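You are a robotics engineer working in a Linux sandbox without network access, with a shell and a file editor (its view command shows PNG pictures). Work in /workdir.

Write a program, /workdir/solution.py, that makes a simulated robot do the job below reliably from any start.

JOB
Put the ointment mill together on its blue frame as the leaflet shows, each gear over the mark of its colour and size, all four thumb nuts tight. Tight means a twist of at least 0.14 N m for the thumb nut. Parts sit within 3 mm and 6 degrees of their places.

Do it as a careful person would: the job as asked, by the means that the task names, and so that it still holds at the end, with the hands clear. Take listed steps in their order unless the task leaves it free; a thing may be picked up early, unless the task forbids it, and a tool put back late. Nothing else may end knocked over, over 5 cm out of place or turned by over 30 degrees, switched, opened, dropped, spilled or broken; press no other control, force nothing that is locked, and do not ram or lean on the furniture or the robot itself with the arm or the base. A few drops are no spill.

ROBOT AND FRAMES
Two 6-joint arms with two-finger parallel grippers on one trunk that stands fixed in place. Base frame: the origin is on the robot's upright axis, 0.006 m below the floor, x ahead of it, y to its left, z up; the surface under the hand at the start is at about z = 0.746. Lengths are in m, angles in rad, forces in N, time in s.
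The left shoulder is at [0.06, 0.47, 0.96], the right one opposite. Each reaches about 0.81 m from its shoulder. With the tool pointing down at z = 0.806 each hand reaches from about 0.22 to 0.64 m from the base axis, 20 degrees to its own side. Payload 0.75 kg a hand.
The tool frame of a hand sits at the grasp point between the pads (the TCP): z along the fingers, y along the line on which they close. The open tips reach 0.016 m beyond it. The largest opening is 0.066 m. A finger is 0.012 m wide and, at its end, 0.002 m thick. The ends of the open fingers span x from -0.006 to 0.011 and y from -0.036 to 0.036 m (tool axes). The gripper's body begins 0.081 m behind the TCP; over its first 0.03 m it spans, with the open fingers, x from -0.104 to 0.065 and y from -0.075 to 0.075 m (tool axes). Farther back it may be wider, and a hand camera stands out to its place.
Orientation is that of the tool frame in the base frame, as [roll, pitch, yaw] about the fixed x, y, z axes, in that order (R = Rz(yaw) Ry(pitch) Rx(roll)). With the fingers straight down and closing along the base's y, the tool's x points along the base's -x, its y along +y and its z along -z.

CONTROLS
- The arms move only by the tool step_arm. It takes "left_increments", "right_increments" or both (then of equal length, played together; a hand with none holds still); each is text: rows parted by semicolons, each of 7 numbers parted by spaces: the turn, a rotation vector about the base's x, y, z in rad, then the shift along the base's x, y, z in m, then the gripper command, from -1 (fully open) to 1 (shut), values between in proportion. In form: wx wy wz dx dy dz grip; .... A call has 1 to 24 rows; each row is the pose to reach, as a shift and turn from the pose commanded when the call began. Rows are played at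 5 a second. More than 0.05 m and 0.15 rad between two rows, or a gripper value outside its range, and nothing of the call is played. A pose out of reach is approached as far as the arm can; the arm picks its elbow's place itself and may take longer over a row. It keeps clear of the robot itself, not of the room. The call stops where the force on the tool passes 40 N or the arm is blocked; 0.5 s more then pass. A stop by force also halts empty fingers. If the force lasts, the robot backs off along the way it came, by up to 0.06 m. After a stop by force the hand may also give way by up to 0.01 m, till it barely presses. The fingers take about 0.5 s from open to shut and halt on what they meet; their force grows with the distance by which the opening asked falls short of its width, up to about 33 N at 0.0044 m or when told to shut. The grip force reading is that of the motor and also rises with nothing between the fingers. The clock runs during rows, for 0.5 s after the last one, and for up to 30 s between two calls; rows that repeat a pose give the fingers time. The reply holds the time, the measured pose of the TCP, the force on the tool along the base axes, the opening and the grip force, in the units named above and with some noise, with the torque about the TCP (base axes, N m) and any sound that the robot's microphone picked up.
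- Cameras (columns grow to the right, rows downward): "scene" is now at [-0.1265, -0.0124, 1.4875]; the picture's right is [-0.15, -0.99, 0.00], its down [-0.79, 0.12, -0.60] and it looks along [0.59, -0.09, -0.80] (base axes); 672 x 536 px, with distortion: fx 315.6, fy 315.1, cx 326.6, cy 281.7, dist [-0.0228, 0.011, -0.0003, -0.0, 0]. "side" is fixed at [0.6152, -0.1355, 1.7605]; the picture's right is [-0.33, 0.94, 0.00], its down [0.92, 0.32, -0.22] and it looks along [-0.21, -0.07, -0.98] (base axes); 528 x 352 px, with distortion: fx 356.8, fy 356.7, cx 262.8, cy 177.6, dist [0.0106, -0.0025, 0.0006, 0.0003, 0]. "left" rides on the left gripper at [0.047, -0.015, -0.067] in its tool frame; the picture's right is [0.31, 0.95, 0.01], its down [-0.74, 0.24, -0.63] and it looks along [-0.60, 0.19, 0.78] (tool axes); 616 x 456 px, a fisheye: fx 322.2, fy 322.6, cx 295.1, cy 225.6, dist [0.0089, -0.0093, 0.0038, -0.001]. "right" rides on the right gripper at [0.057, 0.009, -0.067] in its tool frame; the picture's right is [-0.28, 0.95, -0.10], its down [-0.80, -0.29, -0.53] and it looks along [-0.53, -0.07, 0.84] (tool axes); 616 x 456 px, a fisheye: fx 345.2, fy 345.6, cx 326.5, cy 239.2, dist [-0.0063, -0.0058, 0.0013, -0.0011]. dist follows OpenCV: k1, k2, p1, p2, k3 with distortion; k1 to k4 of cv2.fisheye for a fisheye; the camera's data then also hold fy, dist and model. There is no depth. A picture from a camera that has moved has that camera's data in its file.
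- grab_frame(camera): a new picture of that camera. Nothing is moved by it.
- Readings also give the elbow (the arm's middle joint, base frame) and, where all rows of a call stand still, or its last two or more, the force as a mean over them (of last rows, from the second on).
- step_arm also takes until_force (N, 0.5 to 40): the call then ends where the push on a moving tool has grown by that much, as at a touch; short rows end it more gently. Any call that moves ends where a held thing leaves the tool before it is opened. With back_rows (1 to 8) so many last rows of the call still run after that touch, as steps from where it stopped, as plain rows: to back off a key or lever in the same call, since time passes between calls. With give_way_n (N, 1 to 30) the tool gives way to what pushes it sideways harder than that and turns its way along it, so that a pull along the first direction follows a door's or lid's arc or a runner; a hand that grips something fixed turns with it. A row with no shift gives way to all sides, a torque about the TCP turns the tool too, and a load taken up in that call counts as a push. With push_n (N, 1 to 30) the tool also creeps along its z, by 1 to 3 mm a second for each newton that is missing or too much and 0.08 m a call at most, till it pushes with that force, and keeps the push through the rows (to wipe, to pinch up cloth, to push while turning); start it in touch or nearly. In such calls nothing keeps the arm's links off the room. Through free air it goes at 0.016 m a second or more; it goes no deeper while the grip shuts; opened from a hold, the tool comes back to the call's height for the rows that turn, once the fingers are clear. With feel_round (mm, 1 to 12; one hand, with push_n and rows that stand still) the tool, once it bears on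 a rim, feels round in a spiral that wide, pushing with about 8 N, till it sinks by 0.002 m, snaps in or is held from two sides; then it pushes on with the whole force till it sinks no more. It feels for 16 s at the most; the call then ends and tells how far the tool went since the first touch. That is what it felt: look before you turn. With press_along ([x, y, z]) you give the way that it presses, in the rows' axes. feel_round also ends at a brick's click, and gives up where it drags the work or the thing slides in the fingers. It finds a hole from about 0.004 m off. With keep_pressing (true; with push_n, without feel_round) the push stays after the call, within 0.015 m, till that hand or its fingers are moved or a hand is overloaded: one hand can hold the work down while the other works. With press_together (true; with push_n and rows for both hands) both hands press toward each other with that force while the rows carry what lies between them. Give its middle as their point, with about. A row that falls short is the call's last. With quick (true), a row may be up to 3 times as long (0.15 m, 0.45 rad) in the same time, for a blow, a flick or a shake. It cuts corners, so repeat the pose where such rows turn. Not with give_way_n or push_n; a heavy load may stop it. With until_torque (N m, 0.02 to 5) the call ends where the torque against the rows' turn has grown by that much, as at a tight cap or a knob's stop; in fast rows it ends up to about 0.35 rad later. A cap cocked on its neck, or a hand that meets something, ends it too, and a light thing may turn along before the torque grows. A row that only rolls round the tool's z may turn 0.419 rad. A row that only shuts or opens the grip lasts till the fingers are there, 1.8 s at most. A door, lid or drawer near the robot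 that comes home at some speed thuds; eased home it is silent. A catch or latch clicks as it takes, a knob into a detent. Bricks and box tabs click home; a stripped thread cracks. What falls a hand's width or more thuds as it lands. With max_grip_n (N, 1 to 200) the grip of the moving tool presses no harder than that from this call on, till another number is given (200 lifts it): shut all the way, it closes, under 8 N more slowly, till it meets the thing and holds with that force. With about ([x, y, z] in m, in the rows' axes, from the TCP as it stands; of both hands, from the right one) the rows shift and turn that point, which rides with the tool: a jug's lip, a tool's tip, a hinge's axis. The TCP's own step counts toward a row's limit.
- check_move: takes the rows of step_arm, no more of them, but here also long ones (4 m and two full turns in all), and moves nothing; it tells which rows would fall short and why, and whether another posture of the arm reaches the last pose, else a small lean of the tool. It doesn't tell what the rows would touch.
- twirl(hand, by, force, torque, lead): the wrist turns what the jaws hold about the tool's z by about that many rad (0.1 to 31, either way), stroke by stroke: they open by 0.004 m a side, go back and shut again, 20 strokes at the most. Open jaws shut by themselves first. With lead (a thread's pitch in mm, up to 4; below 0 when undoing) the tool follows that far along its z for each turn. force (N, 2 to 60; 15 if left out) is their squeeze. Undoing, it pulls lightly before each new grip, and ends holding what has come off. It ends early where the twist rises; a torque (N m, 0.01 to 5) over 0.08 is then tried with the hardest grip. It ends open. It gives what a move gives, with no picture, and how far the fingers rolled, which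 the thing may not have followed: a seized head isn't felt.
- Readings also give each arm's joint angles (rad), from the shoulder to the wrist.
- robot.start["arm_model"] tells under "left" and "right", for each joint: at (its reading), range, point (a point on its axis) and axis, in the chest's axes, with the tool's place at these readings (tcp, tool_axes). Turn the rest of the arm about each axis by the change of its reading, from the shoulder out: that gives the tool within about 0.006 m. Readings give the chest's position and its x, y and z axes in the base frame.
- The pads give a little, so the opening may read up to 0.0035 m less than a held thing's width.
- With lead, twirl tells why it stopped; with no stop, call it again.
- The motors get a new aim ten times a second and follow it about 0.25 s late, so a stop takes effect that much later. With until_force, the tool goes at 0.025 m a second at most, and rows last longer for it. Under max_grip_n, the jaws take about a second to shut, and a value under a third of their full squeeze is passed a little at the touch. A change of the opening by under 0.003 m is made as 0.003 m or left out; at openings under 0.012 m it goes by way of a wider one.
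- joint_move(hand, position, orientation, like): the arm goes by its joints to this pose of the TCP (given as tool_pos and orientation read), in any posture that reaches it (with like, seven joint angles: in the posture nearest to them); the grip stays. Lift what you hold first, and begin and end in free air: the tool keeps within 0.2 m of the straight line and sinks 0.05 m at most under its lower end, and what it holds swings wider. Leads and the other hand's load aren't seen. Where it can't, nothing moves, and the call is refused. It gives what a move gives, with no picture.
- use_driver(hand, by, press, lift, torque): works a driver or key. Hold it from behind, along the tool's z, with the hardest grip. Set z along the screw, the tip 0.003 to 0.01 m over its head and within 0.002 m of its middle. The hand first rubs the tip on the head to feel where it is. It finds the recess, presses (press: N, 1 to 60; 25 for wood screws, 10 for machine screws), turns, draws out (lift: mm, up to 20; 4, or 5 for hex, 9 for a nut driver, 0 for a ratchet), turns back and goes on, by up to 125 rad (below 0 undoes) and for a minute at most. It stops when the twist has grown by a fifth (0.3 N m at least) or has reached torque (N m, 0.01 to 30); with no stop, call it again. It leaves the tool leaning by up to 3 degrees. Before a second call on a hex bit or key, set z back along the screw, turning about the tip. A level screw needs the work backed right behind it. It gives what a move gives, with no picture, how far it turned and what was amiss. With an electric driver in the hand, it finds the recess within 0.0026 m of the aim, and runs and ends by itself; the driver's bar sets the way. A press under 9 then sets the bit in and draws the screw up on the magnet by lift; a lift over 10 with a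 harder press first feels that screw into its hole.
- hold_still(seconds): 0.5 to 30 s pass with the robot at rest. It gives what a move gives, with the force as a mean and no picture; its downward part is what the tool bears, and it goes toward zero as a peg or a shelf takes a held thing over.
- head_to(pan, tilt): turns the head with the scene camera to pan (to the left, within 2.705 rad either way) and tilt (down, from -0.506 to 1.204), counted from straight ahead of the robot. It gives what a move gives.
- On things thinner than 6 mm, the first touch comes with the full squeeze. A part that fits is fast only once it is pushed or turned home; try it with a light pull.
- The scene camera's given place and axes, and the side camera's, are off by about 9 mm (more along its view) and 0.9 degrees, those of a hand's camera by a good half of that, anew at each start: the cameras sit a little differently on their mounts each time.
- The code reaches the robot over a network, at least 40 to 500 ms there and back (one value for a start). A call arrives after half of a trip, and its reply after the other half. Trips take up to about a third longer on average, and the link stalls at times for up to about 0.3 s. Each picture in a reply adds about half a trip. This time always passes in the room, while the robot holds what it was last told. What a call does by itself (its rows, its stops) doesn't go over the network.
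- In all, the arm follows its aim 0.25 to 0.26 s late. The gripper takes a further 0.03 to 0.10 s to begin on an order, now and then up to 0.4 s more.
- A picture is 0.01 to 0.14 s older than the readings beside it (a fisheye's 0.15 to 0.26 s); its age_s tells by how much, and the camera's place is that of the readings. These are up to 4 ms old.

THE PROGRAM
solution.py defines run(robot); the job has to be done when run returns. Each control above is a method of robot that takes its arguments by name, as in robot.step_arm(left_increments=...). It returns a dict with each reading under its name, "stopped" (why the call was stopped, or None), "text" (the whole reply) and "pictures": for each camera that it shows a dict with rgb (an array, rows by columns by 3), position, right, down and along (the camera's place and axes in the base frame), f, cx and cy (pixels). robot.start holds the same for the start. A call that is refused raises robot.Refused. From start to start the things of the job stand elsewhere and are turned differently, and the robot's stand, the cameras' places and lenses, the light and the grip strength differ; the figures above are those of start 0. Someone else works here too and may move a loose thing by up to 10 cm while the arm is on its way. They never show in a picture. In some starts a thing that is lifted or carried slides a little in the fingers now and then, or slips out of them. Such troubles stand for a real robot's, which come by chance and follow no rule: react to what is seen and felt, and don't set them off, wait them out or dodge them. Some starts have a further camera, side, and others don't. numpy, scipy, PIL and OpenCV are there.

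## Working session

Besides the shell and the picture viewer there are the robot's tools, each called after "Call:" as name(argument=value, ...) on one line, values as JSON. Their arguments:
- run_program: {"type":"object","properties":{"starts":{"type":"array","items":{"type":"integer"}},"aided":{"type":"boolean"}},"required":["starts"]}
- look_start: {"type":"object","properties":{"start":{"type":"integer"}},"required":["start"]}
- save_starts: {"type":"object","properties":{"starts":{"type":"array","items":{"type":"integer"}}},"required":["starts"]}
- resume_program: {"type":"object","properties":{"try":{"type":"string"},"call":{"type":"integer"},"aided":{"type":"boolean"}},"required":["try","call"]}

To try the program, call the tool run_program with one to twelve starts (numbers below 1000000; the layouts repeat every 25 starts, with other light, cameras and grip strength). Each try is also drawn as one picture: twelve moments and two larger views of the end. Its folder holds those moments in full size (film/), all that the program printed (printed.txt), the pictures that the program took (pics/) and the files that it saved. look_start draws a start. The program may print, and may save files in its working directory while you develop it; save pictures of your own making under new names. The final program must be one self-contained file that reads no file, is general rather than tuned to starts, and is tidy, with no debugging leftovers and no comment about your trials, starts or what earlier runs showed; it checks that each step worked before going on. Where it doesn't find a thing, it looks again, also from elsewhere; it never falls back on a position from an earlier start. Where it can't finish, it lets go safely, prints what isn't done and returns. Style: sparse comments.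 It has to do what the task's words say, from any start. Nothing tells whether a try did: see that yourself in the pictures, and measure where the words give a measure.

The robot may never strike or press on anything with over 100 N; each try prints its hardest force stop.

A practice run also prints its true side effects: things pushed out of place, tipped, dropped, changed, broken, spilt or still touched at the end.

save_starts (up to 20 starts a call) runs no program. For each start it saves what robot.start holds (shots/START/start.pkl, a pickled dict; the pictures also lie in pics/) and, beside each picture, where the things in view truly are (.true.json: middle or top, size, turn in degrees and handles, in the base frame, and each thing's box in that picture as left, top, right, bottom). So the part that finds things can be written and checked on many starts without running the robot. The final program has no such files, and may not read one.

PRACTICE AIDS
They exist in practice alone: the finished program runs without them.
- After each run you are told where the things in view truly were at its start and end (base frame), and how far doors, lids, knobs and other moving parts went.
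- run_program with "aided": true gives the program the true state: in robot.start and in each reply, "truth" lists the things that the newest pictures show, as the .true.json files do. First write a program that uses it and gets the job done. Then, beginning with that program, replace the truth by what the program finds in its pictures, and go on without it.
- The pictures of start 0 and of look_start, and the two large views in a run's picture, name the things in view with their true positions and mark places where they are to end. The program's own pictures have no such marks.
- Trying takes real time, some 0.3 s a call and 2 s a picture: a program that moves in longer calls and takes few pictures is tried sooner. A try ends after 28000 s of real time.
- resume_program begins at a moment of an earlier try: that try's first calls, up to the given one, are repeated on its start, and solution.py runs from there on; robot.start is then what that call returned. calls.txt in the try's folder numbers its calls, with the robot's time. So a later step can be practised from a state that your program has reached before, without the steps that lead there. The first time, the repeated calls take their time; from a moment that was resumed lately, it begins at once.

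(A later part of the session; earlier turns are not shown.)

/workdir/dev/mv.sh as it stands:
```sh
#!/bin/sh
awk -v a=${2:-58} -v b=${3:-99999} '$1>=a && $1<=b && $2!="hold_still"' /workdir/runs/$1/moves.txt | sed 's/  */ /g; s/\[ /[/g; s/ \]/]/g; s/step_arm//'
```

```bash
cd /workdir && cat > dev/lg.sh <<'EOF'
#!/bin/sh
# lg.sh RUN from to width : log lines between call numbers (capped at 60 lines)
awk -v a=${2:-58} -v b=${3:-99999} '$1 ~ /^[0-9]+$/ && $1>=a && $1<=b' /workdir/runs/$1/log.txt | grep -v "=track .* 0.00 .*moved \[ *-\?0\. \+-\?0\. " | sed 's/  */ /g; s/\[ /[/g; s/ \]/]/g' | cut -c1-${4:-150} | head -${5:-60}
EOF
cat > dev/tr.sh <<'EOF'
#!/bin/sh
# tr.sh RUNPREFIX : troubles and stops
for d in /workdir/runs/$1*; do echo "== $(basename $d)"; grep -E "TROUBLE|!!|Traceback|search_table" $d/log.txt | grep -v "joint_move" | sed 's/  */ /g; s/; the commanded pose is now the measured one//' | cut -c1-${2:-130} | head -${3:-14}; done
EOF
chmod +x dev/*.sh; dev/tr.sh 021; python3 dev/mont.py 2 1 n runs/021_start14/raw/0258_left.png runs/021_start14/raw/0261_left.png; cat src/h_world.py src/j_work.py
```

```text
== 021_start13
 58 98 search_table
== 021_start14
 59 102 search_table
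 123 214 !! step_arm stopped in row 4 (left hand): the force on the tool passed its limit at 40 N (the readings are from after the
 130 225 !! step_arm stopped in row 4 (left hand): the force on the tool passed its limit at 40 N (the readings are from after the
 152 259 TROUBLE settle the left hand can't get to its place
 164 272 TROUBLE reach_for the left hand's fingers don't get to their place
 232 360 !! step_arm stopped in row 5 (left hand): the held thing left the tool
 232 360 TROUBLE travel the feed roller is not where it was
 234 363 search_table .
 327 562 TROUBLE search_table a feed roller is not to be found
 327 562 Traceback (most recent call last):
== 021_start22
 61 96 search_table
== 021_start8
 59 96 search_table
 118 202 !! step_arm stopped in row 3 (left hand): the force on the tool passed its limit at 40 N (the readings are from after the
# ---------------------------------------------------------------- the things on the table

WORKSPACE = ((0.2, 0.76), (-0.66, 0.46))
KIT = (GUARD, DRIVE, FEED, OUTLET, CHUTE, NUT, HOPPER, POT, BAR)
FLIP = pose(R=rot(EZ * np.pi))


class Part(Body):
    def __init__(self, kind, world, T):
        super().__init__(kind.name, kind.shape, world.table, inv(world.table.T) @ T, world.scale)
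        self.kind, self.seat, self.tight, self.carry, self.origin = kind, None, False, None, None

    def twins(self):
        """Its pose, and the one that it may be mistaken for."""
        return [self.T, self.T @ FLIP][:1 + (self.shape.folds == 2 > self.kind.turns)]


class Lost(Trouble):
    """A part is not where it was thought to be."""

    def __init__(self, part):
        super().__init__(f"the {part.name} is not where it was")
        self.part = part


class World:
    """Where the table, the frame and the parts are believed to be."""

    def __init__(self):
        self.belief = Belief()
        self.table, self.scale = Node(None, pose((0.45, 0, 0.74))), Numbers([0.96])
        self.belief.start(self.table.offset, [0, 0, 8 * MM, 0, 0, 0])
        self.belief.start(self.scale, [0.03])
        self.frame, self.cradle, self.cradle_home, self.parts = None, None, None, []
        self.rear, self.sides, self.overview = WORKSPACE[0][1], WORKSPACE[1], None

    @property
    def size(self):
        return self.scale.value[0]

    @property
    def height(self):
        return self.table.T[2, 3]

    @property
    def bodies(self):
        return [body for body in (self.frame, self.cradle) if body] + self.parts

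    def solids(self, *left_out):
        return [body.solid() for body in self.bodies if body not in left_out]

    @property
    def mill(self):
        return [self.frame] + [part for part in self.parts if part.seat]

    def loose(self, *kinds):
        return [part for part in self.parts if part.kind in kinds and not part.seat]

    def seat_pose(self, seat, frame=None):
        return (self.frame.T if frame is None else frame) @ flat_pose(*np.array(seat[:3]) * MM * self.size, seat[3] * DEG)

    def occupant(self, seat):
        return next((part for part in self.parts if part.seat == seat), None)

    def place(self, part, seat, T):
        """Of the poses in which a part fits its seat, the one most like T."""
        seated, arc = self.seat_pose(seat), 2 * np.pi / part.kind.turns
        turn = np.round(wrap(yaw_of(T) - yaw_of(seated)) / arc) * arc
        return Node(self.frame, inv(self.frame.T) @ seated @ flat_pose(0, 0, -THREAD * self.size * part.tight, turn))

    def doubt(self, part, shift, turn, afresh=True):
        """Lets a part be off by about this much, in the ways in which it can move."""
        if part.parent is self.table and part.kind not in ROLLERS:
            spread = np.kron(np.eye(2), part.T[:3, :3].T) * [shift, shift, 0.2 * MM, 0, 0, turn]
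        else:
            spread = [shift, shift, min(shift, 2 * MM), turn, turn / 2, turn]
        if afresh:
            self.belief.drop(part.offset)
        self.belief.loosen(part.offset, spread)

    def judge(self, part, views):
        """Fits the part to the views and tells how well it agrees with them, from 0 to 1."""
        share, amount = fit(self.belief, [(view, part) for view in views], self.bodies)
        colours = paint_share(views, part, self.bodies) if part.parent is self.table else 1.0
        return share * amount / (amount + 6) * min(1.0, colours / 0.65)

    def track(self, part, views, least=0.5, poses=None):
        """Refines a part from the best of some poses; changes nothing where the pictures don't bear it out."""
        before, best, after = self.belief.snapshot(), least, None
        for T in poses or [part.T]:
            part.hang(part.parent, T)
            score = self.judge(part, views)
            if score > best:
                best, after = score, self.belief.snapshot()
            self.belief.restore(before)
        self.belief.restore(after or before)
        return best if after else 0.0

    def best_views(self, part, views, count=4):
        solid = part.solid()
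        worth = [view.refresh().edges(solid, self.solids(part) + [b.solid() for b in view.blockers])[2].sum()
                 / norm(view.eye - solid.middle) for view in views]
        return [views[i] for i in np.argsort(worth)[::-1][:count]]

    def find(self, kind, views, region=WORKSPACE, count=1):
        """Looks for parts of one kind and adds those that it finds."""
        rest = pose(EZ * (self.height + CRADLE_HEIGHT * self.size * (kind in ROLLERS)))
        trials, before, found = [], self.belief.snapshot(), []
        for T in scan(views, Part(kind, self, rest), rest, region, self.bodies)[:10 + 6 * count]:
            if len(trials) < 3 + 2 * count or sum(score > 0.62 for score, _ in trials) < count:
                part = Part(kind, self, T)
                self.doubt(part, 5 * MM, 3 * DEG)
                trials.append((self.track(part, self.best_views(part, views), 0.52, part.twins()), part.T))
                self.belief.restore(before)
        for score, T in sorted(trials, key=lambda trial: -trial[0]):
            part = Part(kind, self, T)
            inside = part.solid().world(part.shape.inside)
            if score and len(found) < count and all(s.distance(inside, MM) > 0 for s in self.solids(self.cradle)):
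                self.parts.append(part)
                found.append(part)
        return found

    def forget(self, part):
        self.parts.remove(part)
        self.belief.drop(part.offset)

    def bound(self, overview):
        """Notes the stretch of table that the kit takes up, and the cradle under the rollers."""
        middles = np.array([body.solid().middle for body in self.bodies])
        ends = [body.solid().world(body.shape.corners)[:, 0].max() for body in [self.frame] + self.loose(*ROLLERS)]
        self.rear = max(*ends, middles[:, 0].max() + 0.03) + 0.01
        self.sides, self.overview = (middles[:, 1].min(), middles[:, 1].max() + 0.05), overview
        rollers = self.loose(*ROLLERS)
        x, y = np.mean([roller.T[:2, 3] for roller in rollers], 0)
        self.cradle_home = flat_pose(x, y, self.height, yaw_of(rollers[0].T))
        self.cradle = Body("cradle", CRADLE, self.table, inv(self.table.T) @ self.cradle_home, self.scale)
        for roller in rollers:
            roller.hang(self.cradle, roller.T)

    def is_bare(self, solid):
        """Whether the first look around showed nothing but table top under the solid and beside it."""
        points = solid.world(solid.shape.middle + (solid.shape.half + 0.012) * np.c_[OFFSETS, 0 * OFFSETS[:, 0]][::12])
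        points[:, 2] = self.height
        view = self.overview.refresh()
        return view.paints[(PAINTS.index("steel"), *view.cell(view.project(points)))].mean() > 0.9


# ---------------------------------------------------------------- moving about and looking

class Worker:
    """Moves the arms through free air and keeps the belief up to date."""

    def __init__(self, robot):
        self.world = World()
        self.belief = self.world.belief
        self.rig = Rig(robot, self.belief)
        self.arms = self.rig.arms
        self.plan = Planner(self.world, self.arms)

    def travel(self, arm, goal):
        for pace in np.array([1, 0.6, 0.4, 0.3]) * (0.028 if arm.load else 0.042):
            route = self.plan.route(arm, goal)
            if goal is not arm.parking and arm.other.grip and self.plan.meets_other(arm, [arm.q] + route):
                self.park(arm.other)
            free = arm.follow(route, pace)
            if arm.load and not arm.holding:
                raise Lost(arm.load)
            if free and arm.ease():
                return arm.anchor() if arm.adrift and not arm.load else None
        raise Trouble(f"the {arm.name} arm doesn't get through")

    def park(self, arm):
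        if norm(gap(arm.parking, arm.hand.T)[:3]) > 0.04:
            self.travel(arm, arm.parking)

    def look_from(self, arm, T):
        arm.grip = WIDEST
        self.travel(arm, T)
        return self.rig.look(arm)

    def look_over(self, x, y, count=1):
        """Views of a place on the table by the hand on that side."""
        arm = self.arms[int(y < 0)]
        return [self.look_from(arm, T) for T in self.plan.tour(arm, np.array([x, y, self.world.height]), count)]

    def spot_frame(self):
        """Finds the frame roughly with the head's camera."""
        world = self.world
        for pan, tilt in ((-0.1, 0.93), (0.25, 0.8), (-0.45, 0.8), (0.0, 1.1)):
            self.rig.turn_head(pan, tilt)
            view, rest = self.rig.overview(), pose(EZ * world.height)
            for T in scan([view], Part(FRAME, world, rest), rest, ((0.34, 0.76), (-0.36, 0.2)), [])[:3]:
                frame = Part(FRAME, world, T)
                if paint_share([view], frame, []) > 0.5:
                    world.frame = frame
                    world.doubt(frame, 0.017, 3 * DEG)
                    return view
        raise Trouble("the frame is not to be seen")

    def calibrate(self, views, overview):
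        """Learns the cameras' mounts from the fingers, and the arms' errors from the frame."""
        world, belief = self.world, self.belief
        for arm in self.arms:
            fit(belief, [(v, finger) for v in views if v.camera.offset is arm.mount for finger in v.blockers[:2]])
            belief.loosen(arm.mount, [0.3 * MM] * 3 + [0] * 3)
        for view in views:
            belief.start(view.camera.parent.offset, view.camera.parent.parent.slack())
        prior, good = belief.cov, []
        for view in views * 2:
            if view not in good and world.track(world.frame, [view]):
                good.append(view)
        if any(sum(view.camera.offset is arm.mount for view in good) < 3 for arm in self.arms):
            raise Trouble("the hands' cameras don't show the frame clearly")
        belief.cov = prior
        fit(belief, [(view, world.frame) for view in good], search=False)
        for settled in (world.scale, world.table.offset, *(arm.mount for arm in self.arms)):
            belief.fix(settled)
        belief.start(overview.camera.offset, [8 * MM, 8 * MM, 12 * MM] + [0.9 * DEG] * 3)
        fit(belief, [(overview, world.frame)])

    def survey(self):
        world = self.world
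        for arm in self.arms:
            self.park(arm)
        overview, near, wide = self.spot_frame(), [], []
        middle = world.frame.T[:3, 3]
        for arm in self.arms:
            near += [self.look_from(arm, T) for T in self.plan.tour(arm, middle + EZ * 0.04, 6)]
            for ahead, aside, slant in ((0.05, 0.27, 30), (-0.16, 0.22, 20)):
                target = middle + (ahead, aside * arm.side - 0.02, 0)
                wide.append(self.look_from(arm, outlook(arm, target, 0.38, 17, slant, 0)))
            self.park(arm)
        self.calibrate(near + wide, overview)
        for kind in KIT:
            world.find(kind, [overview] + wide + near[::2], count=self.missing(kind))
        for view in near + wide:
            self.belief.drop(view.camera.parent.offset)
        self.search_table()
        world.bound(overview)

    def missing(self, kind):
        return sum(k is kind for k, _ in STEPS) - sum(part.kind is kind for part in self.world.parts)

    def search_table(self, around=None):
        """Looks the table over, place by place, until no part is missing."""
        places = [np.array(place) for place in itertools.product((0.34, 0.58), (0.24, 0.02, -0.2, -0.42))]
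        if around is not None:
            places = [around] + sorted(places, key=lambda place: norm(place - around))
        for x, y in places:
            kinds = [kind for kind in KIT if self.missing(kind)]
            views = self.look_over(x, y, 3) if kinds else []
            for kind in kinds:
                self.world.find(kind, views, ((x - 0.14, x + 0.14), (y - 0.14, y + 0.14)), self.missing(kind))
        for kind in filter(self.missing, KIT):
            raise Trouble(f"a {kind.name} is not to be found")

    def regain(self, part):
        """Finds a part again, near where it was thought to be or else anywhere on the table."""
        world, around = self.world, part.T[:2, 3]
        if part.parent is not world.table:
            world.doubt(part, 5 * MM, 8 * DEG)
            if world.track(part, self.look_over(*around, 3), 0.5):
                return
        world.forget(part)
        self.search_table(around)

    def follow_mill(self, views):
        """Fits the frame and what sits on it to new views."""
        world, before = self.world, self.belief.snapshot()
        for shift, turn in ((0.5 * MM, 0.2 * DEG), (6 * MM, 3 * DEG)):
            world.doubt(world.frame, shift, turn, afresh=False)
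            if fit(self.belief, [(view, body) for view in views for body in world.mill], world.bodies)[0] > 0.5:
                return True
            self.belief.restore(before)
        return False

    def regain_frame(self):
        """Finds the frame again after it has moved."""
        world, frame = self.world, self.world.frame
        for arm in self.arms:
            self.park(arm)
        view, (x, y) = self.rig.overview(), frame.T[:2, 3]
        peaks = scan([view], frame, pose(EZ * world.height), ((x - 0.14, x + 0.14), (y - 0.14, y + 0.14)), [])
        world.doubt(frame, 6 * MM, 3 * DEG)
        world.track(frame, [view], 0.3, [frame.T] + peaks[:4])
        views = [self.look_from(arm, T) for arm in self.arms if not arm.load
                 for T in self.plan.tour(arm, frame.T[:3, 3] + EZ * 0.04, 1)]
        if not self.follow_mill(views):
            raise Trouble("the frame is not to be seen")

    def follow_load(self, arm, views):
        """Fits the part in the hand, which may have slid in the fingers."""
        part = arm.load
        for slide, swivel in ((2 * MM, 3 * DEG), (6 * MM, 12 * DEG)):
            about_tips = np.linalg.solve(twist_matrix(part.offset.value), twist_matrix(pose(TIP * 0.6)))
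            self.belief.start(part.offset, about_tips * [slide, 0.5 * MM, slide, swivel / 2, swivel, swivel / 3])
            if self.world.track(part, views, 0.55 if slide < 3 * MM else 0.37):
                return True
        return False

    def station(self, helper, part, poses):
        """Brings the free hand to where it can watch; gives the arms whose cameras are then of use."""
        T = self.plan.vantage(helper, part, poses)
        if T is None or self.plan.meets_other(helper, [helper.q] + self.plan.route(helper, T)):
            self.park(helper)
        if T is None or self.plan.meets_other(helper, [helper.q] + self.plan.route(helper, T)):
            return [helper.other]
        self.travel(helper, T)
        return [helper.other, helper]
```

View /workdir/tmp/m.png

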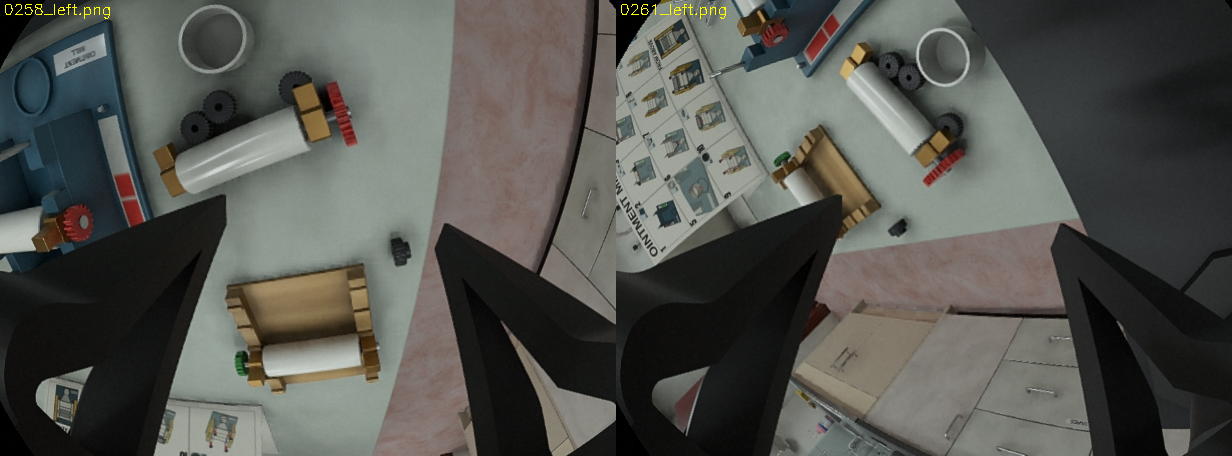

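```bash
cd /workdir && dev/mv.sh 021_start14 228 234 | cut -c1-150; for s in 22 8 13 14; do echo == $s; grep "=find" runs/021_start$s/log.txt | head -12 | awk '{n=gsub(/vs truth/,"V"); printf "%s:%s%s:%d ", $1,$4,$5,n}'; echo; ls runs/021_start$s | grep ck_ | sed 's/ck_//; s/_.*//' | tr '\n' ' '; echo; awk '/ insert /{if(n)printf "%s=%d ", n, c; n=$4$5; c=0} /=sink/{c++} END{print n"="c}' runs/021_start$s/log.txt; done
```

```text
228  l [498.7 215.7 793.1] F[-4.8 2.3 4.3] tz-0.03 q6 -1.34 o35.0/33 d[0. 0. 0. 0. 0. 0. 1000.]
229  l [490.7 219.4 806.9] F[1.1 -1.1 -10.9] tz0.14 q6 -1.30 o35.0/33 d[-0.8 0.5 -3.1 -0.3 0. 38.8 1000.]
232  l [484.2 222.6 878.5] F[-6.1 1.5 -0.7] tz0.13 q6 -1.22 o0.0/26 d[31.5 8.8 -125.3 -123.8 -216.3 63. 1000.]
233  l [484.2 222.6 878.5] F[-1.9 0.5 -0.5] tz-0.05 q6 -1.22 o44.0/0 d[0. 0. 0. 0. 0. 0. -322.1]
234  l [496.5 222.9 924.2] F[-11.3 3.2 -2.7] tz0.10 q6 -1.16 o44.0/0 d[-0.9 -0.2 -6.7 13.6 1.6 47.7 -322.1]
== 22
61:guardV:2 61:driveroller:1 61:feedroller:1 61:outletroller:1 61:chuteV:1 61:thumbnut:4 61:hopperV:1 61:potV:1 61:clampbar:2 
0078 0154 0208 0258 0331 0373 0415 0638 0681 0734 0780 0887 0986 1090 1217 1261 1270 
driveroller=1 feedroller=1 outletroller=1 pot.=1 chute.=1 guard.=13 guard.=1 clampbar=1 clampbar=1 thumbnut=1 thumbnut=1 thumbnut=1 thumbnut=3 hopper.=1
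== 8
59:guardV:2 59:driveroller:1 59:feedroller:1 59:outletroller:1 59:chuteV:1 59:thumbnut:4 59:hopperV:1 59:potV:1 59:clampbar:2 
0098 0153 0205 0256 0299 0344 0407 0453 0522 0582 0699 0805 0910 1017 1062 1071 
driveroller=1 feedroller=1 outletroller=1 pot.=1 chute.=1 guard.=1 guard.=1 clampbar=2 clampbar=2 thumbnut=1 thumbnut=1 thumbnut=1 thumbnut=1 hopper.=1
== 13
58:guardV:2 58:driveroller:1 58:feedroller:1 58:outletroller:1 58:chuteV:1 58:thumbnut:4 58:hopperV:1 58:potV:1 58:clampbar:2 
0075 0152 0207 0251 0336 0378 0426 0522 0567 0616 0664 0785 0907 1018 1126 1203 1212 
driveroller=1 feedroller=1 outletroller=2 pot.=1 chute.=1 guard.=4 guard.=1 clampbar=1 clampbar=1 thumbnut=2 thumbnut=1 thumbnut=1 thumbnut=1 hopper.=4
== 14
59:guardV:2 59:driveroller:1 59:feedroller:1 59:outletroller:1 59:chuteV:1 59:thumbnut:4 59:hopperV:1 59:potV:1 59:clampbar:2 245:feedroller:0 255:feedroller:0 265:feedroller:0 
0145 0216 
driveroller=1
```

```bash
cd /workdir && cat src/c_models.py
```

```text
# ---------------------------------------------------------------- the kit (mm; x right, y to the rear, z up)

def frame_shape():
    s = Shape(4.0)
    s.box((-102, 102), (-119, 119), (0, 12), "blue", 1.2)
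    s.box((-53.5, 53.5), (89, 108.7), (12, 57.7), "blue", 0.9)
    teeth = ((-47, -17.6), (5.6, 19.4), (42.6, 56.4), (79.6, 108.7))
    for side in (-1, 1):
        xs = (53.5 * side, 70.2 * side)
        s.box(xs, (-47, 108.7), (12, 70), "blue", 0.9)
        for i, (a, b) in enumerate(teeth):
            s.prism(xs, [(a, 70), (b, 70), (a, 86), (b, 86), (a + 2 * (i > 0), 88.1), (b - 2 * (i < 3), 88.1)],
                    "blue", 0.9)
        for end in (-1, 1):
            s.drum((62 * side, 31 + 69 * end, 88), (62 * side, 31 + 69 * end, 134), 2.9, "steel", 0.8)
            s.drum((87 * side, 31 + 74 * end, 12), (87 * side, 31 + 74 * end, 22), 3, "steel", 0.8)
        s.drum((12 * side, -43, 12), (12 * side, -43, 22), 3, "steel", 0.8)
        s.patch((73.8 * side, 96.3 * side), (-34.3, 96.1), 12.2)
    for side, y, half in ((1, -6, 12), (1, 31, 20.8), (-1, 31, 11), (-1, 68, 22)):
        s.patch((76.2 * side, 93.9 * side), (y - half, y + half), 12.2)
    s.patch((-97.3, -34.8), (-107.6, -87.1), 12.2)
    s.ring((0, -87.4, 16.6), EZ, 26.4)
    s.ring((0, -87.4, 16.6), EZ, 28.8, 0.5)
    return s.finish()


def roller_shape(red, green):
    s = Shape()
    s.drum((-52.2, 0, 0), (52.2, 0, 0), 18.1, "white", 1.8)
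    for side, radius, paint in ((-1, red, "red"), (1, green, "green")):
        s.box((54.3 * side, 69.9 * side), (-10.9, 10.9), (-12.2, 12.2), "brass", 0.3)
        s.box((54.6 * side, 69.7 * side), (-5.9, 5.9), (12.2, 30), "brass", 0.3)
        if radius:
            s.drum((78 * side, 0, 0), (86 * side, 0, 0), radius, paint, weight=0.5)
    return s.finish()


def cradle_shape():
    s = Shape(5.0)
    s.box((-72, 72), (-90, 90), (0, 6), "brass")
    for side in (-1, 1):
        s.box((54 * side, 70 * side), (-88, 88), (6, 24), "brass")
    return s.finish(2)


def bar_shape():
    s = Shape()
    s.box((-9, 9), (-80, 80), (0, 11.9), "steel", 0.3)
    s.drum((0, 18.5, 11.9), (0, 18.5, 21), 2.6, "steel", 0.8)
    for y in (-69, 69):
        s.ring((0, y, 11.9), EZ, 3.2, 1.5)
    return s.finish(2)


def guard_shape():
    s = Shape(4.0)
    s.box((7.8, 11), (-66, 66), (0, 98), "yellow", 1)
    s.box((-11, 11), (-82, 82), (98, 101), "yellow", 1)
    for end in (-1, 1):
        s.box((-11, 11), (66 * end, 82 * end), (0, 98), "yellow", 1)
    s.box((3.2, 8.8), (-21.7, 21.7), (101, 121), "yellow", 1)
    return s.finish(2)


def hopper_shape():
    s = Shape()
    corners = ((1, 1), (1, -1), (-1, -1), (-1, 1))
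    for i in range(4):
        s.block([(a * (x - wall), b * (y - wall), z) for a, b in (corners[i], corners[i - 1])
                 for x, y, z in ((44, 8.1, 0), (50, 23, 42)) for wall in (0, 2.1)], "steel")
    for side in (-1, 1):
        s.box((46.2 * side, 71 * side), (-9.8, 9.8), (18.2, 21.5), "steel")
        s.ring((62 * side, 0, 21.5), EZ, 3.6)
    return s.finish(2)


def chute_shape():
    s = Shape()
    s.box((-21.9, 21.9), (-8.8, 8.8), (0, 42.5), "black", 0.5)
    ends = ((18.6, -28, 41), (48.6, 16, 61.3))
    s.block([(side * x, y, z - d) for x, y, z in ends for side in (-1, 1) for d in (0, 3.3)], "steel")
    for side in (-1, 1):
        s.block([(side * (x - w), y, z + d) for x, y, z in ends for w in (0, 2.6) for d in (0, 11.9)], "steel")
    return s.finish()


def pot_shape():
    s = Shape()
    s.drum((0, 0, 0), (0, 0, 32.1), 25, "steel")
    s.ring((0, 0, 32.1), EZ, 22.2)
    return s.finish(99)


def nut_shape():
    s = Shape(2.0)
    s.drum((0, 0, 5), (0, 0, 16.2), 13, "black", 2.2)
    s.drum((0, 0, 0), (0, 0, 5), 7.4, "black", rims=(True, False))
    s.ring((0, 0, 16.2), EZ, 2.9)
    s.ring((0, 0, 0), -EZ, 2.9)
    return s.finish(99)


# ---------------------------------------------------------------- the hand (mm, tool axes)

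WEDGE = np.array([(-1.5, 0, 15.7), (8.4, 0, 15.7), (8.4, 1.6, 15.7), (-1.5, 1.6, 15.7),
                  (-14.3, 3.4, -21.6), (16, 3.4, -21.6), (16, 17.5, -21.6), (-14.3, 17.5, -21.6)])


def finger_shape(side):
    s = Shape(1.5, creases=0.0)
    knee = [(x, y, -44) for x in (-22, 22) for y in (5.3, 27)]
    root = [(x, y, z) for x, z in ((-24, -50), (30, -49), (34, -58), (-24, -81), (28, -81)) for y in (5.3, 34)]
    for corners in (WEDGE, np.vstack([WEDGE[4:], knee]), np.vstack([knee, root])):
        s.block(corners * [1, side, 1], "black")
    s.finish()
    s.weight = s.weight * (s.centre[:, 2] > -20 * MM)
    return s


def palm_shape():
    s = Shape(8.0)
    s.box((-32, 32), (-75, 75), (-108, -81), "black")
    s.box((-106, -32), (-26, 26), (-142, -93), "black")
    s.box((32, 70), (-30, 30), (-100, -62), "black")
    s.box((-35, 35), (-35, 35), (-230, -108), "black")
    return s.finish()


def link_shape():
    s = Shape(20.0)
    s.box((-32, 32), (-32, 32), (-320, 0), "black")
    return s.finish()


def stand_shape():
    s = Shape(200.0)
    s.box((0, 172), (-500, 500), (740, 835), "black")
    return s.finish()


TIP = WEDGE[:2].mean(0) * MM
FINGERS = {side: finger_shape(side) for side in (-1, 1)}
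PALM, LINK, STAND = palm_shape(), link_shape(), stand_shape()


# ---------------------------------------------------------------- how each part is held and where it goes

Grasp = namedtuple("Grasp", "R point back width play cost")
LEANS = range(-56, 57, 8)


class Kind:
    """A sort of part. It fits its place in `turns` attitudes, meets it `entry` above it and comes in by `gate`."""

    def __init__(self, name, shape, holds, turns=1, entry=0.0, gate=(0, 0, 0), weight=1.0):
        self.name, self.shape, self.grasps, self.turns, self.weight = name, shape, list(holds), turns, weight
        self.entry, self.gate = entry * MM, np.array(gate) * MM


def grasps(point, across, into, width, play, leans, cost=0.0, tip=TIP):
    """Holds with the fingertips down to `point`, closing along `across` and leaning about that line."""
    for lean, flip in itertools.product(np.array(leans) * DEG, (1, -1)):
        y, z = flip * across, rot(across * lean) @ into
        R = np.c_[np.cross(y, z), y, z]
        yield Grasp(R, np.array(point) * MM, R @ tip + into * 5 * MM * abs(np.sin(lean)), width * MM, play * MM, cost)


def roller_grasps():
    for x, roll in itertools.product((-15, 0, 15), range(-42, 43, 7)):
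        R = rot(EX * roll * DEG)
        yield from grasps(x * EX - 7 * R[:, 2], R[:, 1], -R[:, 2], 36.2, 9, range(-40, 41, 10), abs(x) / 30)


def round_grasps(height, width, play, tip):
    for yaw in range(0, 180, 20):
        yield from grasps(EZ * height, rot(EZ * yaw * DEG) @ EX, -EZ, width, play, range(-40, 41, 10), tip=tip)


def chute_grasps():
    for side, along in itertools.product((-1, 1), (0.35, 0.5, 0.65)):
        point = (side * (17.3 + 30 * along), -28 + 44 * along, 44.5 + 20.3 * along)
        yield from grasps(point, unit((44, -30 * side, 0)), -EZ, 2.2, 14, range(-40, 41, 10), 2 * (0.65 - along))


def stud_grasps():
    """Holds on the two front studs that leave room for the other hand."""
    for side, yaw in itertools.product((-1, 1), range(0, 180, 15)):
        across = rot(EZ * yaw * DEG) @ EY
        for grasp in grasps((62 * side, -38, 119), across, -EZ, 5.8, 26, LEANS, abs(across[0]), TIP - 0.027 * EZ):
            if (side * (PALM.corners @ grasp.R[0] + grasp.point[0] - grasp.back[0])).min() > 0.028:
                yield grasp


def line_grasps(points, across, width, play, costs):
    return [grasp for point, cost in zip(points, costs)
            for grasp in grasps(point, across, -EZ, width, play, LEANS, cost)]


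def roller_kind(name, red, green):
    return Kind(name, roller_shape(red, green), roller_grasps(), 1, 24, (0, 0, 38), 6.0)


FRAME = Kind("frame", frame_shape(), stud_grasps())
DRIVE = roller_kind("drive roller", 12.9, 22.7)
FEED = roller_kind("feed roller", 24.2, 0)
OUTLET = roller_kind("outlet roller", 0, 14.2)
POT = Kind("pot", pot_shape(), round_grasps(15, 50, 16, TIP), 18, 5, (0, -3, 20))
CHUTE = Kind("chute", chute_shape(), chute_grasps(), 1, 10, (0, -4, 26))
GUARD = Kind("guard", guard_shape(), line_grasps([(6, 0, 104)], EX, 5.6, 20, [0]), 1, 10, (12, 0, 26))
BAR = Kind("clamp bar", bar_shape(), line_grasps([(0, y, 2.5) for y in (0, -20, 20)], EX, 18, 12, (0, 1, 1)), 1, 22,
           (0, 0, 38))
NUT = Kind("thumb nut", nut_shape(), round_grasps(3, 26, 14, TIP * EZ), 18, 3.7, (0, 0, 19))
HOPPER = Kind("hopper", hopper_shape(), line_grasps([(0, 0, 27)], EY, 46, 18, [0]), 2, 9, (0, 0, 32))
ROLLERS = (DRIVE, FEED, OUTLET)
CRADLE, CRADLE_HEIGHT = cradle_shape(), 36 * MM
THREAD, PITCH, TIGHT = 6.3 * MM, 1.0 * MM, 0.25

# The leaflet's steps: a part, and where it is set on the frame (x, y, z in mm, turn in degrees).
STEPS = [(DRIVE, (0, 31, 82, 0)), (FEED, (0, 68, 82, 0)), (OUTLET, (0, -6, 82, 0)),
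         (POT, (0, -87.4, 12, 0)), (CHUTE, (0, -43, 12, 0)),
         (GUARD, (-87, 31, 12, 180)), (GUARD, (87, 31, 12, 0)),
         (BAR, (-62, 31, 112, 0)), (BAR, (62, 31, 112, 0)),
         *[(NUT, (x, y, 130.3, 0)) for y in (100, -38) for x in (62, -62)],
         (HOPPER, (0, 49.5, 105.7, 0))]
```

```bash
cd /workdir && dev/lg.sh 021_start22 430 640 150 200 | grep -E "vantage|=track|=sink|follow_mill|misfit|=best" | head -40; echo; dev/mv.sh 021_start14 120 133 | cut -c1-230; dev/mv.sh 021_start14 147 153 | cut -c1-150
```

```text
 432 571 =vantage left [445.2 196.8 908.1]@178
 437 580 =follow_mill True ['0.70/871'] [1. 1.1 -0.5 -0.2 -0.1 0.2] [0.8 0.4 1.2 -0.1 0.1 0.1] vs truth [0.6 2.1 0.4] yaw -91/-91 tilt 0/0
 437 580 =track guard 0.85 ['0.87/243'] moved [0.4 -0.3 0.2 -0.2 -0.2 -0.2] vs truth [1.5 2.8 0.6] yaw 89/89 tilt 2/2
 447 589 =follow_mill True ['0.71/823'] [0.1 0.5 -0.4 -0.1 -0. 0.1] [0. 0.3 0.2 -0. -0. 0.] vs truth [0.7 2.7 0.5] yaw -91/-91 tilt 0/0
 447 589 =track guard 0.84 ['0.85/262'] moved [-0. -0.1 -0. -0.1 -0.1 0.2] vs truth [1.5 2.9 1.] yaw 89/89 tilt 2/2
 456 599 =sink 4 [1.8 4.2 10.1 -1.6 0.4 -0.2] Fz 5.10
 466 609 =sink 5 [2.4 3.6 10.2 -1.6 0.1 -0.3] Fz 8.70
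 474 617 =sink 3 [3.3 4.3 11.4 -1.2 0.5 -0.5] Fz 3.30
 484 626 =follow_mill True ['0.72/812'] [0.2 -0.3 -0.3 -0.1 -0. 0.1] [-0.1 -0.1 0.1 -0. 0. -0.] vs truth [0.7 2.8 0.6] yaw -91/-91 tilt 0/0
 484 626 =track guard 0.85 ['0.87/260'] moved [-1.1 -0.5 -0. -0.3 0.6 -0.2] vs truth [1.3 3.2 1.3] yaw 89/89 tilt 2/2
 492 634 =sink 3 [2.3 4. 11. -2.1 0.4 -0.] Fz 4.30
 500 642 =sink 3 [3.6 3.8 10.5 -2.3 0.1 -0.2] Fz 6.80
 509 651 =sink 4 [2.7 4.2 10.3 -1.8 0.4 -0.4] Fz 8.50
 519 660 =follow_mill True ['0.71/811'] [0.4 0.2 -0.2 -0.1 -0.1 0.1] [-0. 0. 0.1 -0. 0. 0.] vs truth [0.8 3. 0.6] yaw -91/-91 tilt 0/0
 519 660 =track guard 0.83 ['0.85/258'] moved [0.2 0. 0.1 0. -0.2 -0.] vs truth [1.4 3.3 1.] yaw 89/89 tilt 2/2
 529 670 =sink 5 [4.6 5.8 10.1 -2.3 -0.6 0.1] Fz 10.00
 543 684 =sink 9 [7.7 2.7 5.3 -2.1 -0. -0.6] Fz 6.10
 556 698 =sink 8 [2.3 5.1 9.7 -2. 0.1 -0.3] Fz 5.70
 566 706 =follow_mill True ['0.71/809'] [-0.1 -0.3 -0.6 -0.2 -0. 0.] [-0.2 -0.1 0. -0. 0. -0.] vs truth [0.7 3.1 0.6] yaw -91/-91 tilt 0/0
 566 706 =track guard 0.84 ['0.86/260'] moved [-0.1 -0.1 0.3 -0. 0.1 0.] vs truth [0.9 3.3 1.] yaw 89/89 tilt 2/2
 580 721 =sink 9 [3.2 4. 0.7 -2.4 -0.4 -0.1] Fz 8.60
 583 722 =follow_mill True ['0.69/835'] [0.1 -0.3 -0.3 -0.1 0. -0.] [0.1 0. -0.1 -0. 0. 0.] vs truth [0.9 3.2 0.5] yaw -91/-91 tilt 0/0
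 583 722 =track guard 0.84 ['0.86/267'] moved [-1.2 -3.3 0.5 -1.8 0.6 0.] vs truth [1.6 2.9 1.] yaw 89/89 tilt 4/4
 583 722 misfit guard 1.06 [0.7 -0.8 1.5 0.1 4.2 -0.]
 595 736 =sink 7 [1.4 1.9 12. -1.5 0.4 -0.3] Fz 3.20
 607 749 =sink 7 [2.6 2.1 10.9 -1. -0. -0.2] Fz 9.40
 614 754 =follow_mill True ['0.70/816'] [-0.2 -0.2 -0.2 -0.1 -0. 0.1] [-0.2 -0.2 0. -0. 0. 0.] vs truth [0.8 3. 0.5] yaw -91/-91 tilt 0/0
 614 754 =track guard 0.86 ['0.88/258'] moved [-0.4 3.1 -0.3 1.7 0.2 -0.] vs truth [1.2 3.2 0.4] yaw 89/89 tilt 1/1
 629 770 =sink 10 [2.1 1. 0.6 -0.6 -0.2 0.1] Fz 5.90
 632 771 =follow_mill True ['0.70/814'] [-0. -0.3 -0.1 0. 0. -0.1] [0. -0.1 -0.1 -0. 0. -0.] vs truth [0.9 3.1 0.4] yaw -91/-91 tilt 0/0
 632 771 =track guard 0.84 ['0.86/267'] moved [-0.8 -1.1 0.3 -0.7 0.4 -0.2] vs truth [1.6 3.3 0.5] yaw 89/89 tilt 1/2
 632 771 misfit guard 0.49 [0.9 0.2 1. 0.1 1.3 -0.]
 638 777 =follow_mill True ['0.72/882'] [0. -0.1 -0.2 -0.1 0. 0.1] [-0. 0.1 -0. -0. 0. 0.] vs truth [0.9 3.2 0.4] yaw -91/-91 tilt 0/0
 638 777 =track guard 0.83 ['0.85/318'] moved [0.4 0.7 0.7 0.2 0.1 -0.1] vs truth [1.2 2.8 1.2] yaw 89/89 tilt 0/0
 638 777 misfit guard 0.40 [0.6 -0.5 0.7 0.1 -0.2 -0.1]
 638 777 misfit guard 128.26 [266.2 221.3 -10.7 0. 0. -1.3]
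 638 777 =best_carry guard <right c0.0 lean0 drop0>

120  r [465.1 -78.4 856.1] F[1.1 1.7 3.9] tz0.16 q6 2.15 o31.9/0 d[-3.7 0.2 -3.6 0.5 -0.7 -0.7 39.1]
121  r [465.5 -78.3 856.1] F[2.3 0.8 4.8] tz0.18 q6 2.15 o3.4/33 d[0. 0. 0. 0. 0. 0. 1000.]
122  l [488.2 36.4 857.5] F[28.4 -21.9 -1.2] tz-0.16 q6 1.54 o2.5/33 r [454.7 -77.4 856.1] F[21.8 17.7 -6.4] tz0.09 q6 2.13 o3.4/33 d[1.8 1.4 35.3 -22.3 1.4 -0.4 1000.] d[-0.8 -0.5 30.4 -19.2 0.8 3.8 1000.]
123  l [478.3 36.5 857.] F[-13.5 8. 0.1] tz0.23 q6 1.52 o2.2/33 r [446.3 -77. 855.6] F[-5.6 -4. -2.3] tz0.02 q6 2.11 o3.1/34 d[2.7 1.6 44. -27.1 1.6 -0.4 1000.] d[-1.4 -0.8 39.1 -23. 0.5 -0.2 1000.]
124  l [458.9 38. 856.2] F[21.9 -17.5 -5.4] tz0.03 q6 1.51 o2.2/33 r [431. -75.9 855.9] F[16.7 14.7 -12.6] tz0.01 q6 2.10 o3.1/33 d[2.6 1.6 42.6 -27. 2.2 9.4 1000.] d[-0.5 -0.5 39.5 -23.2 0.6 9.3 1000.]
125  l [430. 38.4 854.9] F[20.5 -20.2 -8.3] tz0.06 q6 1.50 o2.2/33 r [408.3 -76.2 854.7] F[19.4 17.6 -12.4] tz0.15 q6 2.07 o3.4/33 d[2.5 1.2 35. -26.5 2.1 -0.4 1000.] d[-1.2 -0.5 31.3 -23.4 0.2 -0.1 1000.]
126  l [399.6 40.3 853.6] F[17.6 -19.3 -10.6] tz0.04 q6 1.48 o2.2/33 r [382.1 -74.6 853.8] F[17.7 18.6 -15.5] tz0.13 q6 2.04 o3.1/33 d[1.9 0.7 21.2 -25.7 2.9 -0.3 1000.] d[-1. -0. 18.4 -24. 1.1 -0.1 1000.]
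127  l [370.8 42. 853.3] F[15.5 -20.6 -11.6] tz0.01 q6 1.45 o2.2/33 r [355.8 -72.7 853.5] F[16.9 19.3 -16.6] tz0.11 q6 2.05 o3.1/33 d[1.9 0.6 19.1 -25.6 3. -0.3 1000.] d[-0.9 0.1 16.7 -24.1 1.2 -0.1 1000.]
128  l [345.6 43.9 853.4] F[15.6 -22.5 -12.8] tz-0.16 q6 1.44 o2.2/34 r [331.9 -70.6 853.9] F[15.2 21.1 -16.6] tz0.07 q6 2.04 o3.1/33 d[2.4 0.8 29.1 -25.4 3.1 -0.4 1000.] d[-0.9 -0.2 26.9 -22.7 1. -0.1 1000.]
129  l [323.1 46.7 853.8] F[14.8 -24.2 -15.2] tz-0.17 q6 1.44 o2.2/33 r [311. -67.8 854.9] F[14.8 23.7 -18.1] tz0.15 q6 1.99 o3.1/33 d[3.1 1.1 46.9 -22.3 2.5 -0.5 1000.] d[-0.9 -0.8 45.1 -17.5 0.2 -0.1 1000.]
130  l [304.5 48.3 854.1] F[-6. 5.6 1.4] tz0.15 q6 1.46 o2.2/33 r [294.8 -66.5 855.5] F[-2.3 -1.7 -1.6] tz0.10 q6 1.94 o3.1/33 d[3.9 1.5 62.9 -21.9 1.1 -0.6 1000.] d[-1. -1.4 61.2 -15.2 -1.3 -0.1 1000.]
131  l [294.4 50.2 853.7] F[17. -20.6 -14.7] tz-0.18 q6 1.54 o2.2/34 r [284.8 -65. 855.8] F[12.9 20. -14.] tz-0.08 q6 1.90 o3.1/33 d[5.4 2.3 70.5 -25.7 0.9 9.1 1000.] d[0.2 -0.8 70.6 -17.9 -1. 8.7 1000.]
132  l [281.5 49.9 853.1] F[15.1 -18. -13.6] tz-0.14 q6 1.61 o2.2/33 r [273.2 -65.8 856.7] F[10.5 20.3 -14.8] tz-0.16 q6 1.81 o3.1/33 d[4.8 1.5 70.7 -15.5 -0.6 -0.7 1000.] d[-0.6 -1.8 69.8 -7.7 -2.5 -0.1 1000.]
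133  l [279.7 50.6 852.6] F[18.5 -24.2 -18.7] tz-0.13 q6 1.72 o2.2/33 r [271.8 -65.9 856.6] F[-3.8 5.3 -5.2] tz-0.24 q6 1.71 o2.8/33 d[3.5 1. 58.1 -2.6 0. -0.5 1000.] d[-1.2 -2.3 57.2 4. -1.6 -9.2 1000.]
147  l [607. 222.6 855.] F[-3.9 2.4 3.3] tz0.03 q6 -1.16 o64.2/0 d[180.5 -75.8 -487.6 57.9 36.7 -75.5 -958.5]
148 joint_move l [598.3 224.7 834.5] F[16.1 -7.1 -1.2] tz-0.05 q6 -1.16 o64.2/0
151  l [602.3 223.3 806.7] F[-14.7 4.7 3.5] tz-0.03 q6 -1.20 o44.3/0 d[-36.8 -15.5 0.2 6.7 -0.7 -36.3 -352.4]
152  l [607.3 221.9 808.3] F[-16.2 6.1 0.9] tz0.05 q6 -1.20 o44.3/0 d[8.5 4. -6. 3.5 0.3 3.2 -352.4]
153  l [604.9 223.4 847.5] F[1.7 -0.8 4.2] tz-0.03 q6 -1.20 o64.2/0 d[13.8 23.7 -6. -7.6 1. 32.5 -958.5]
```

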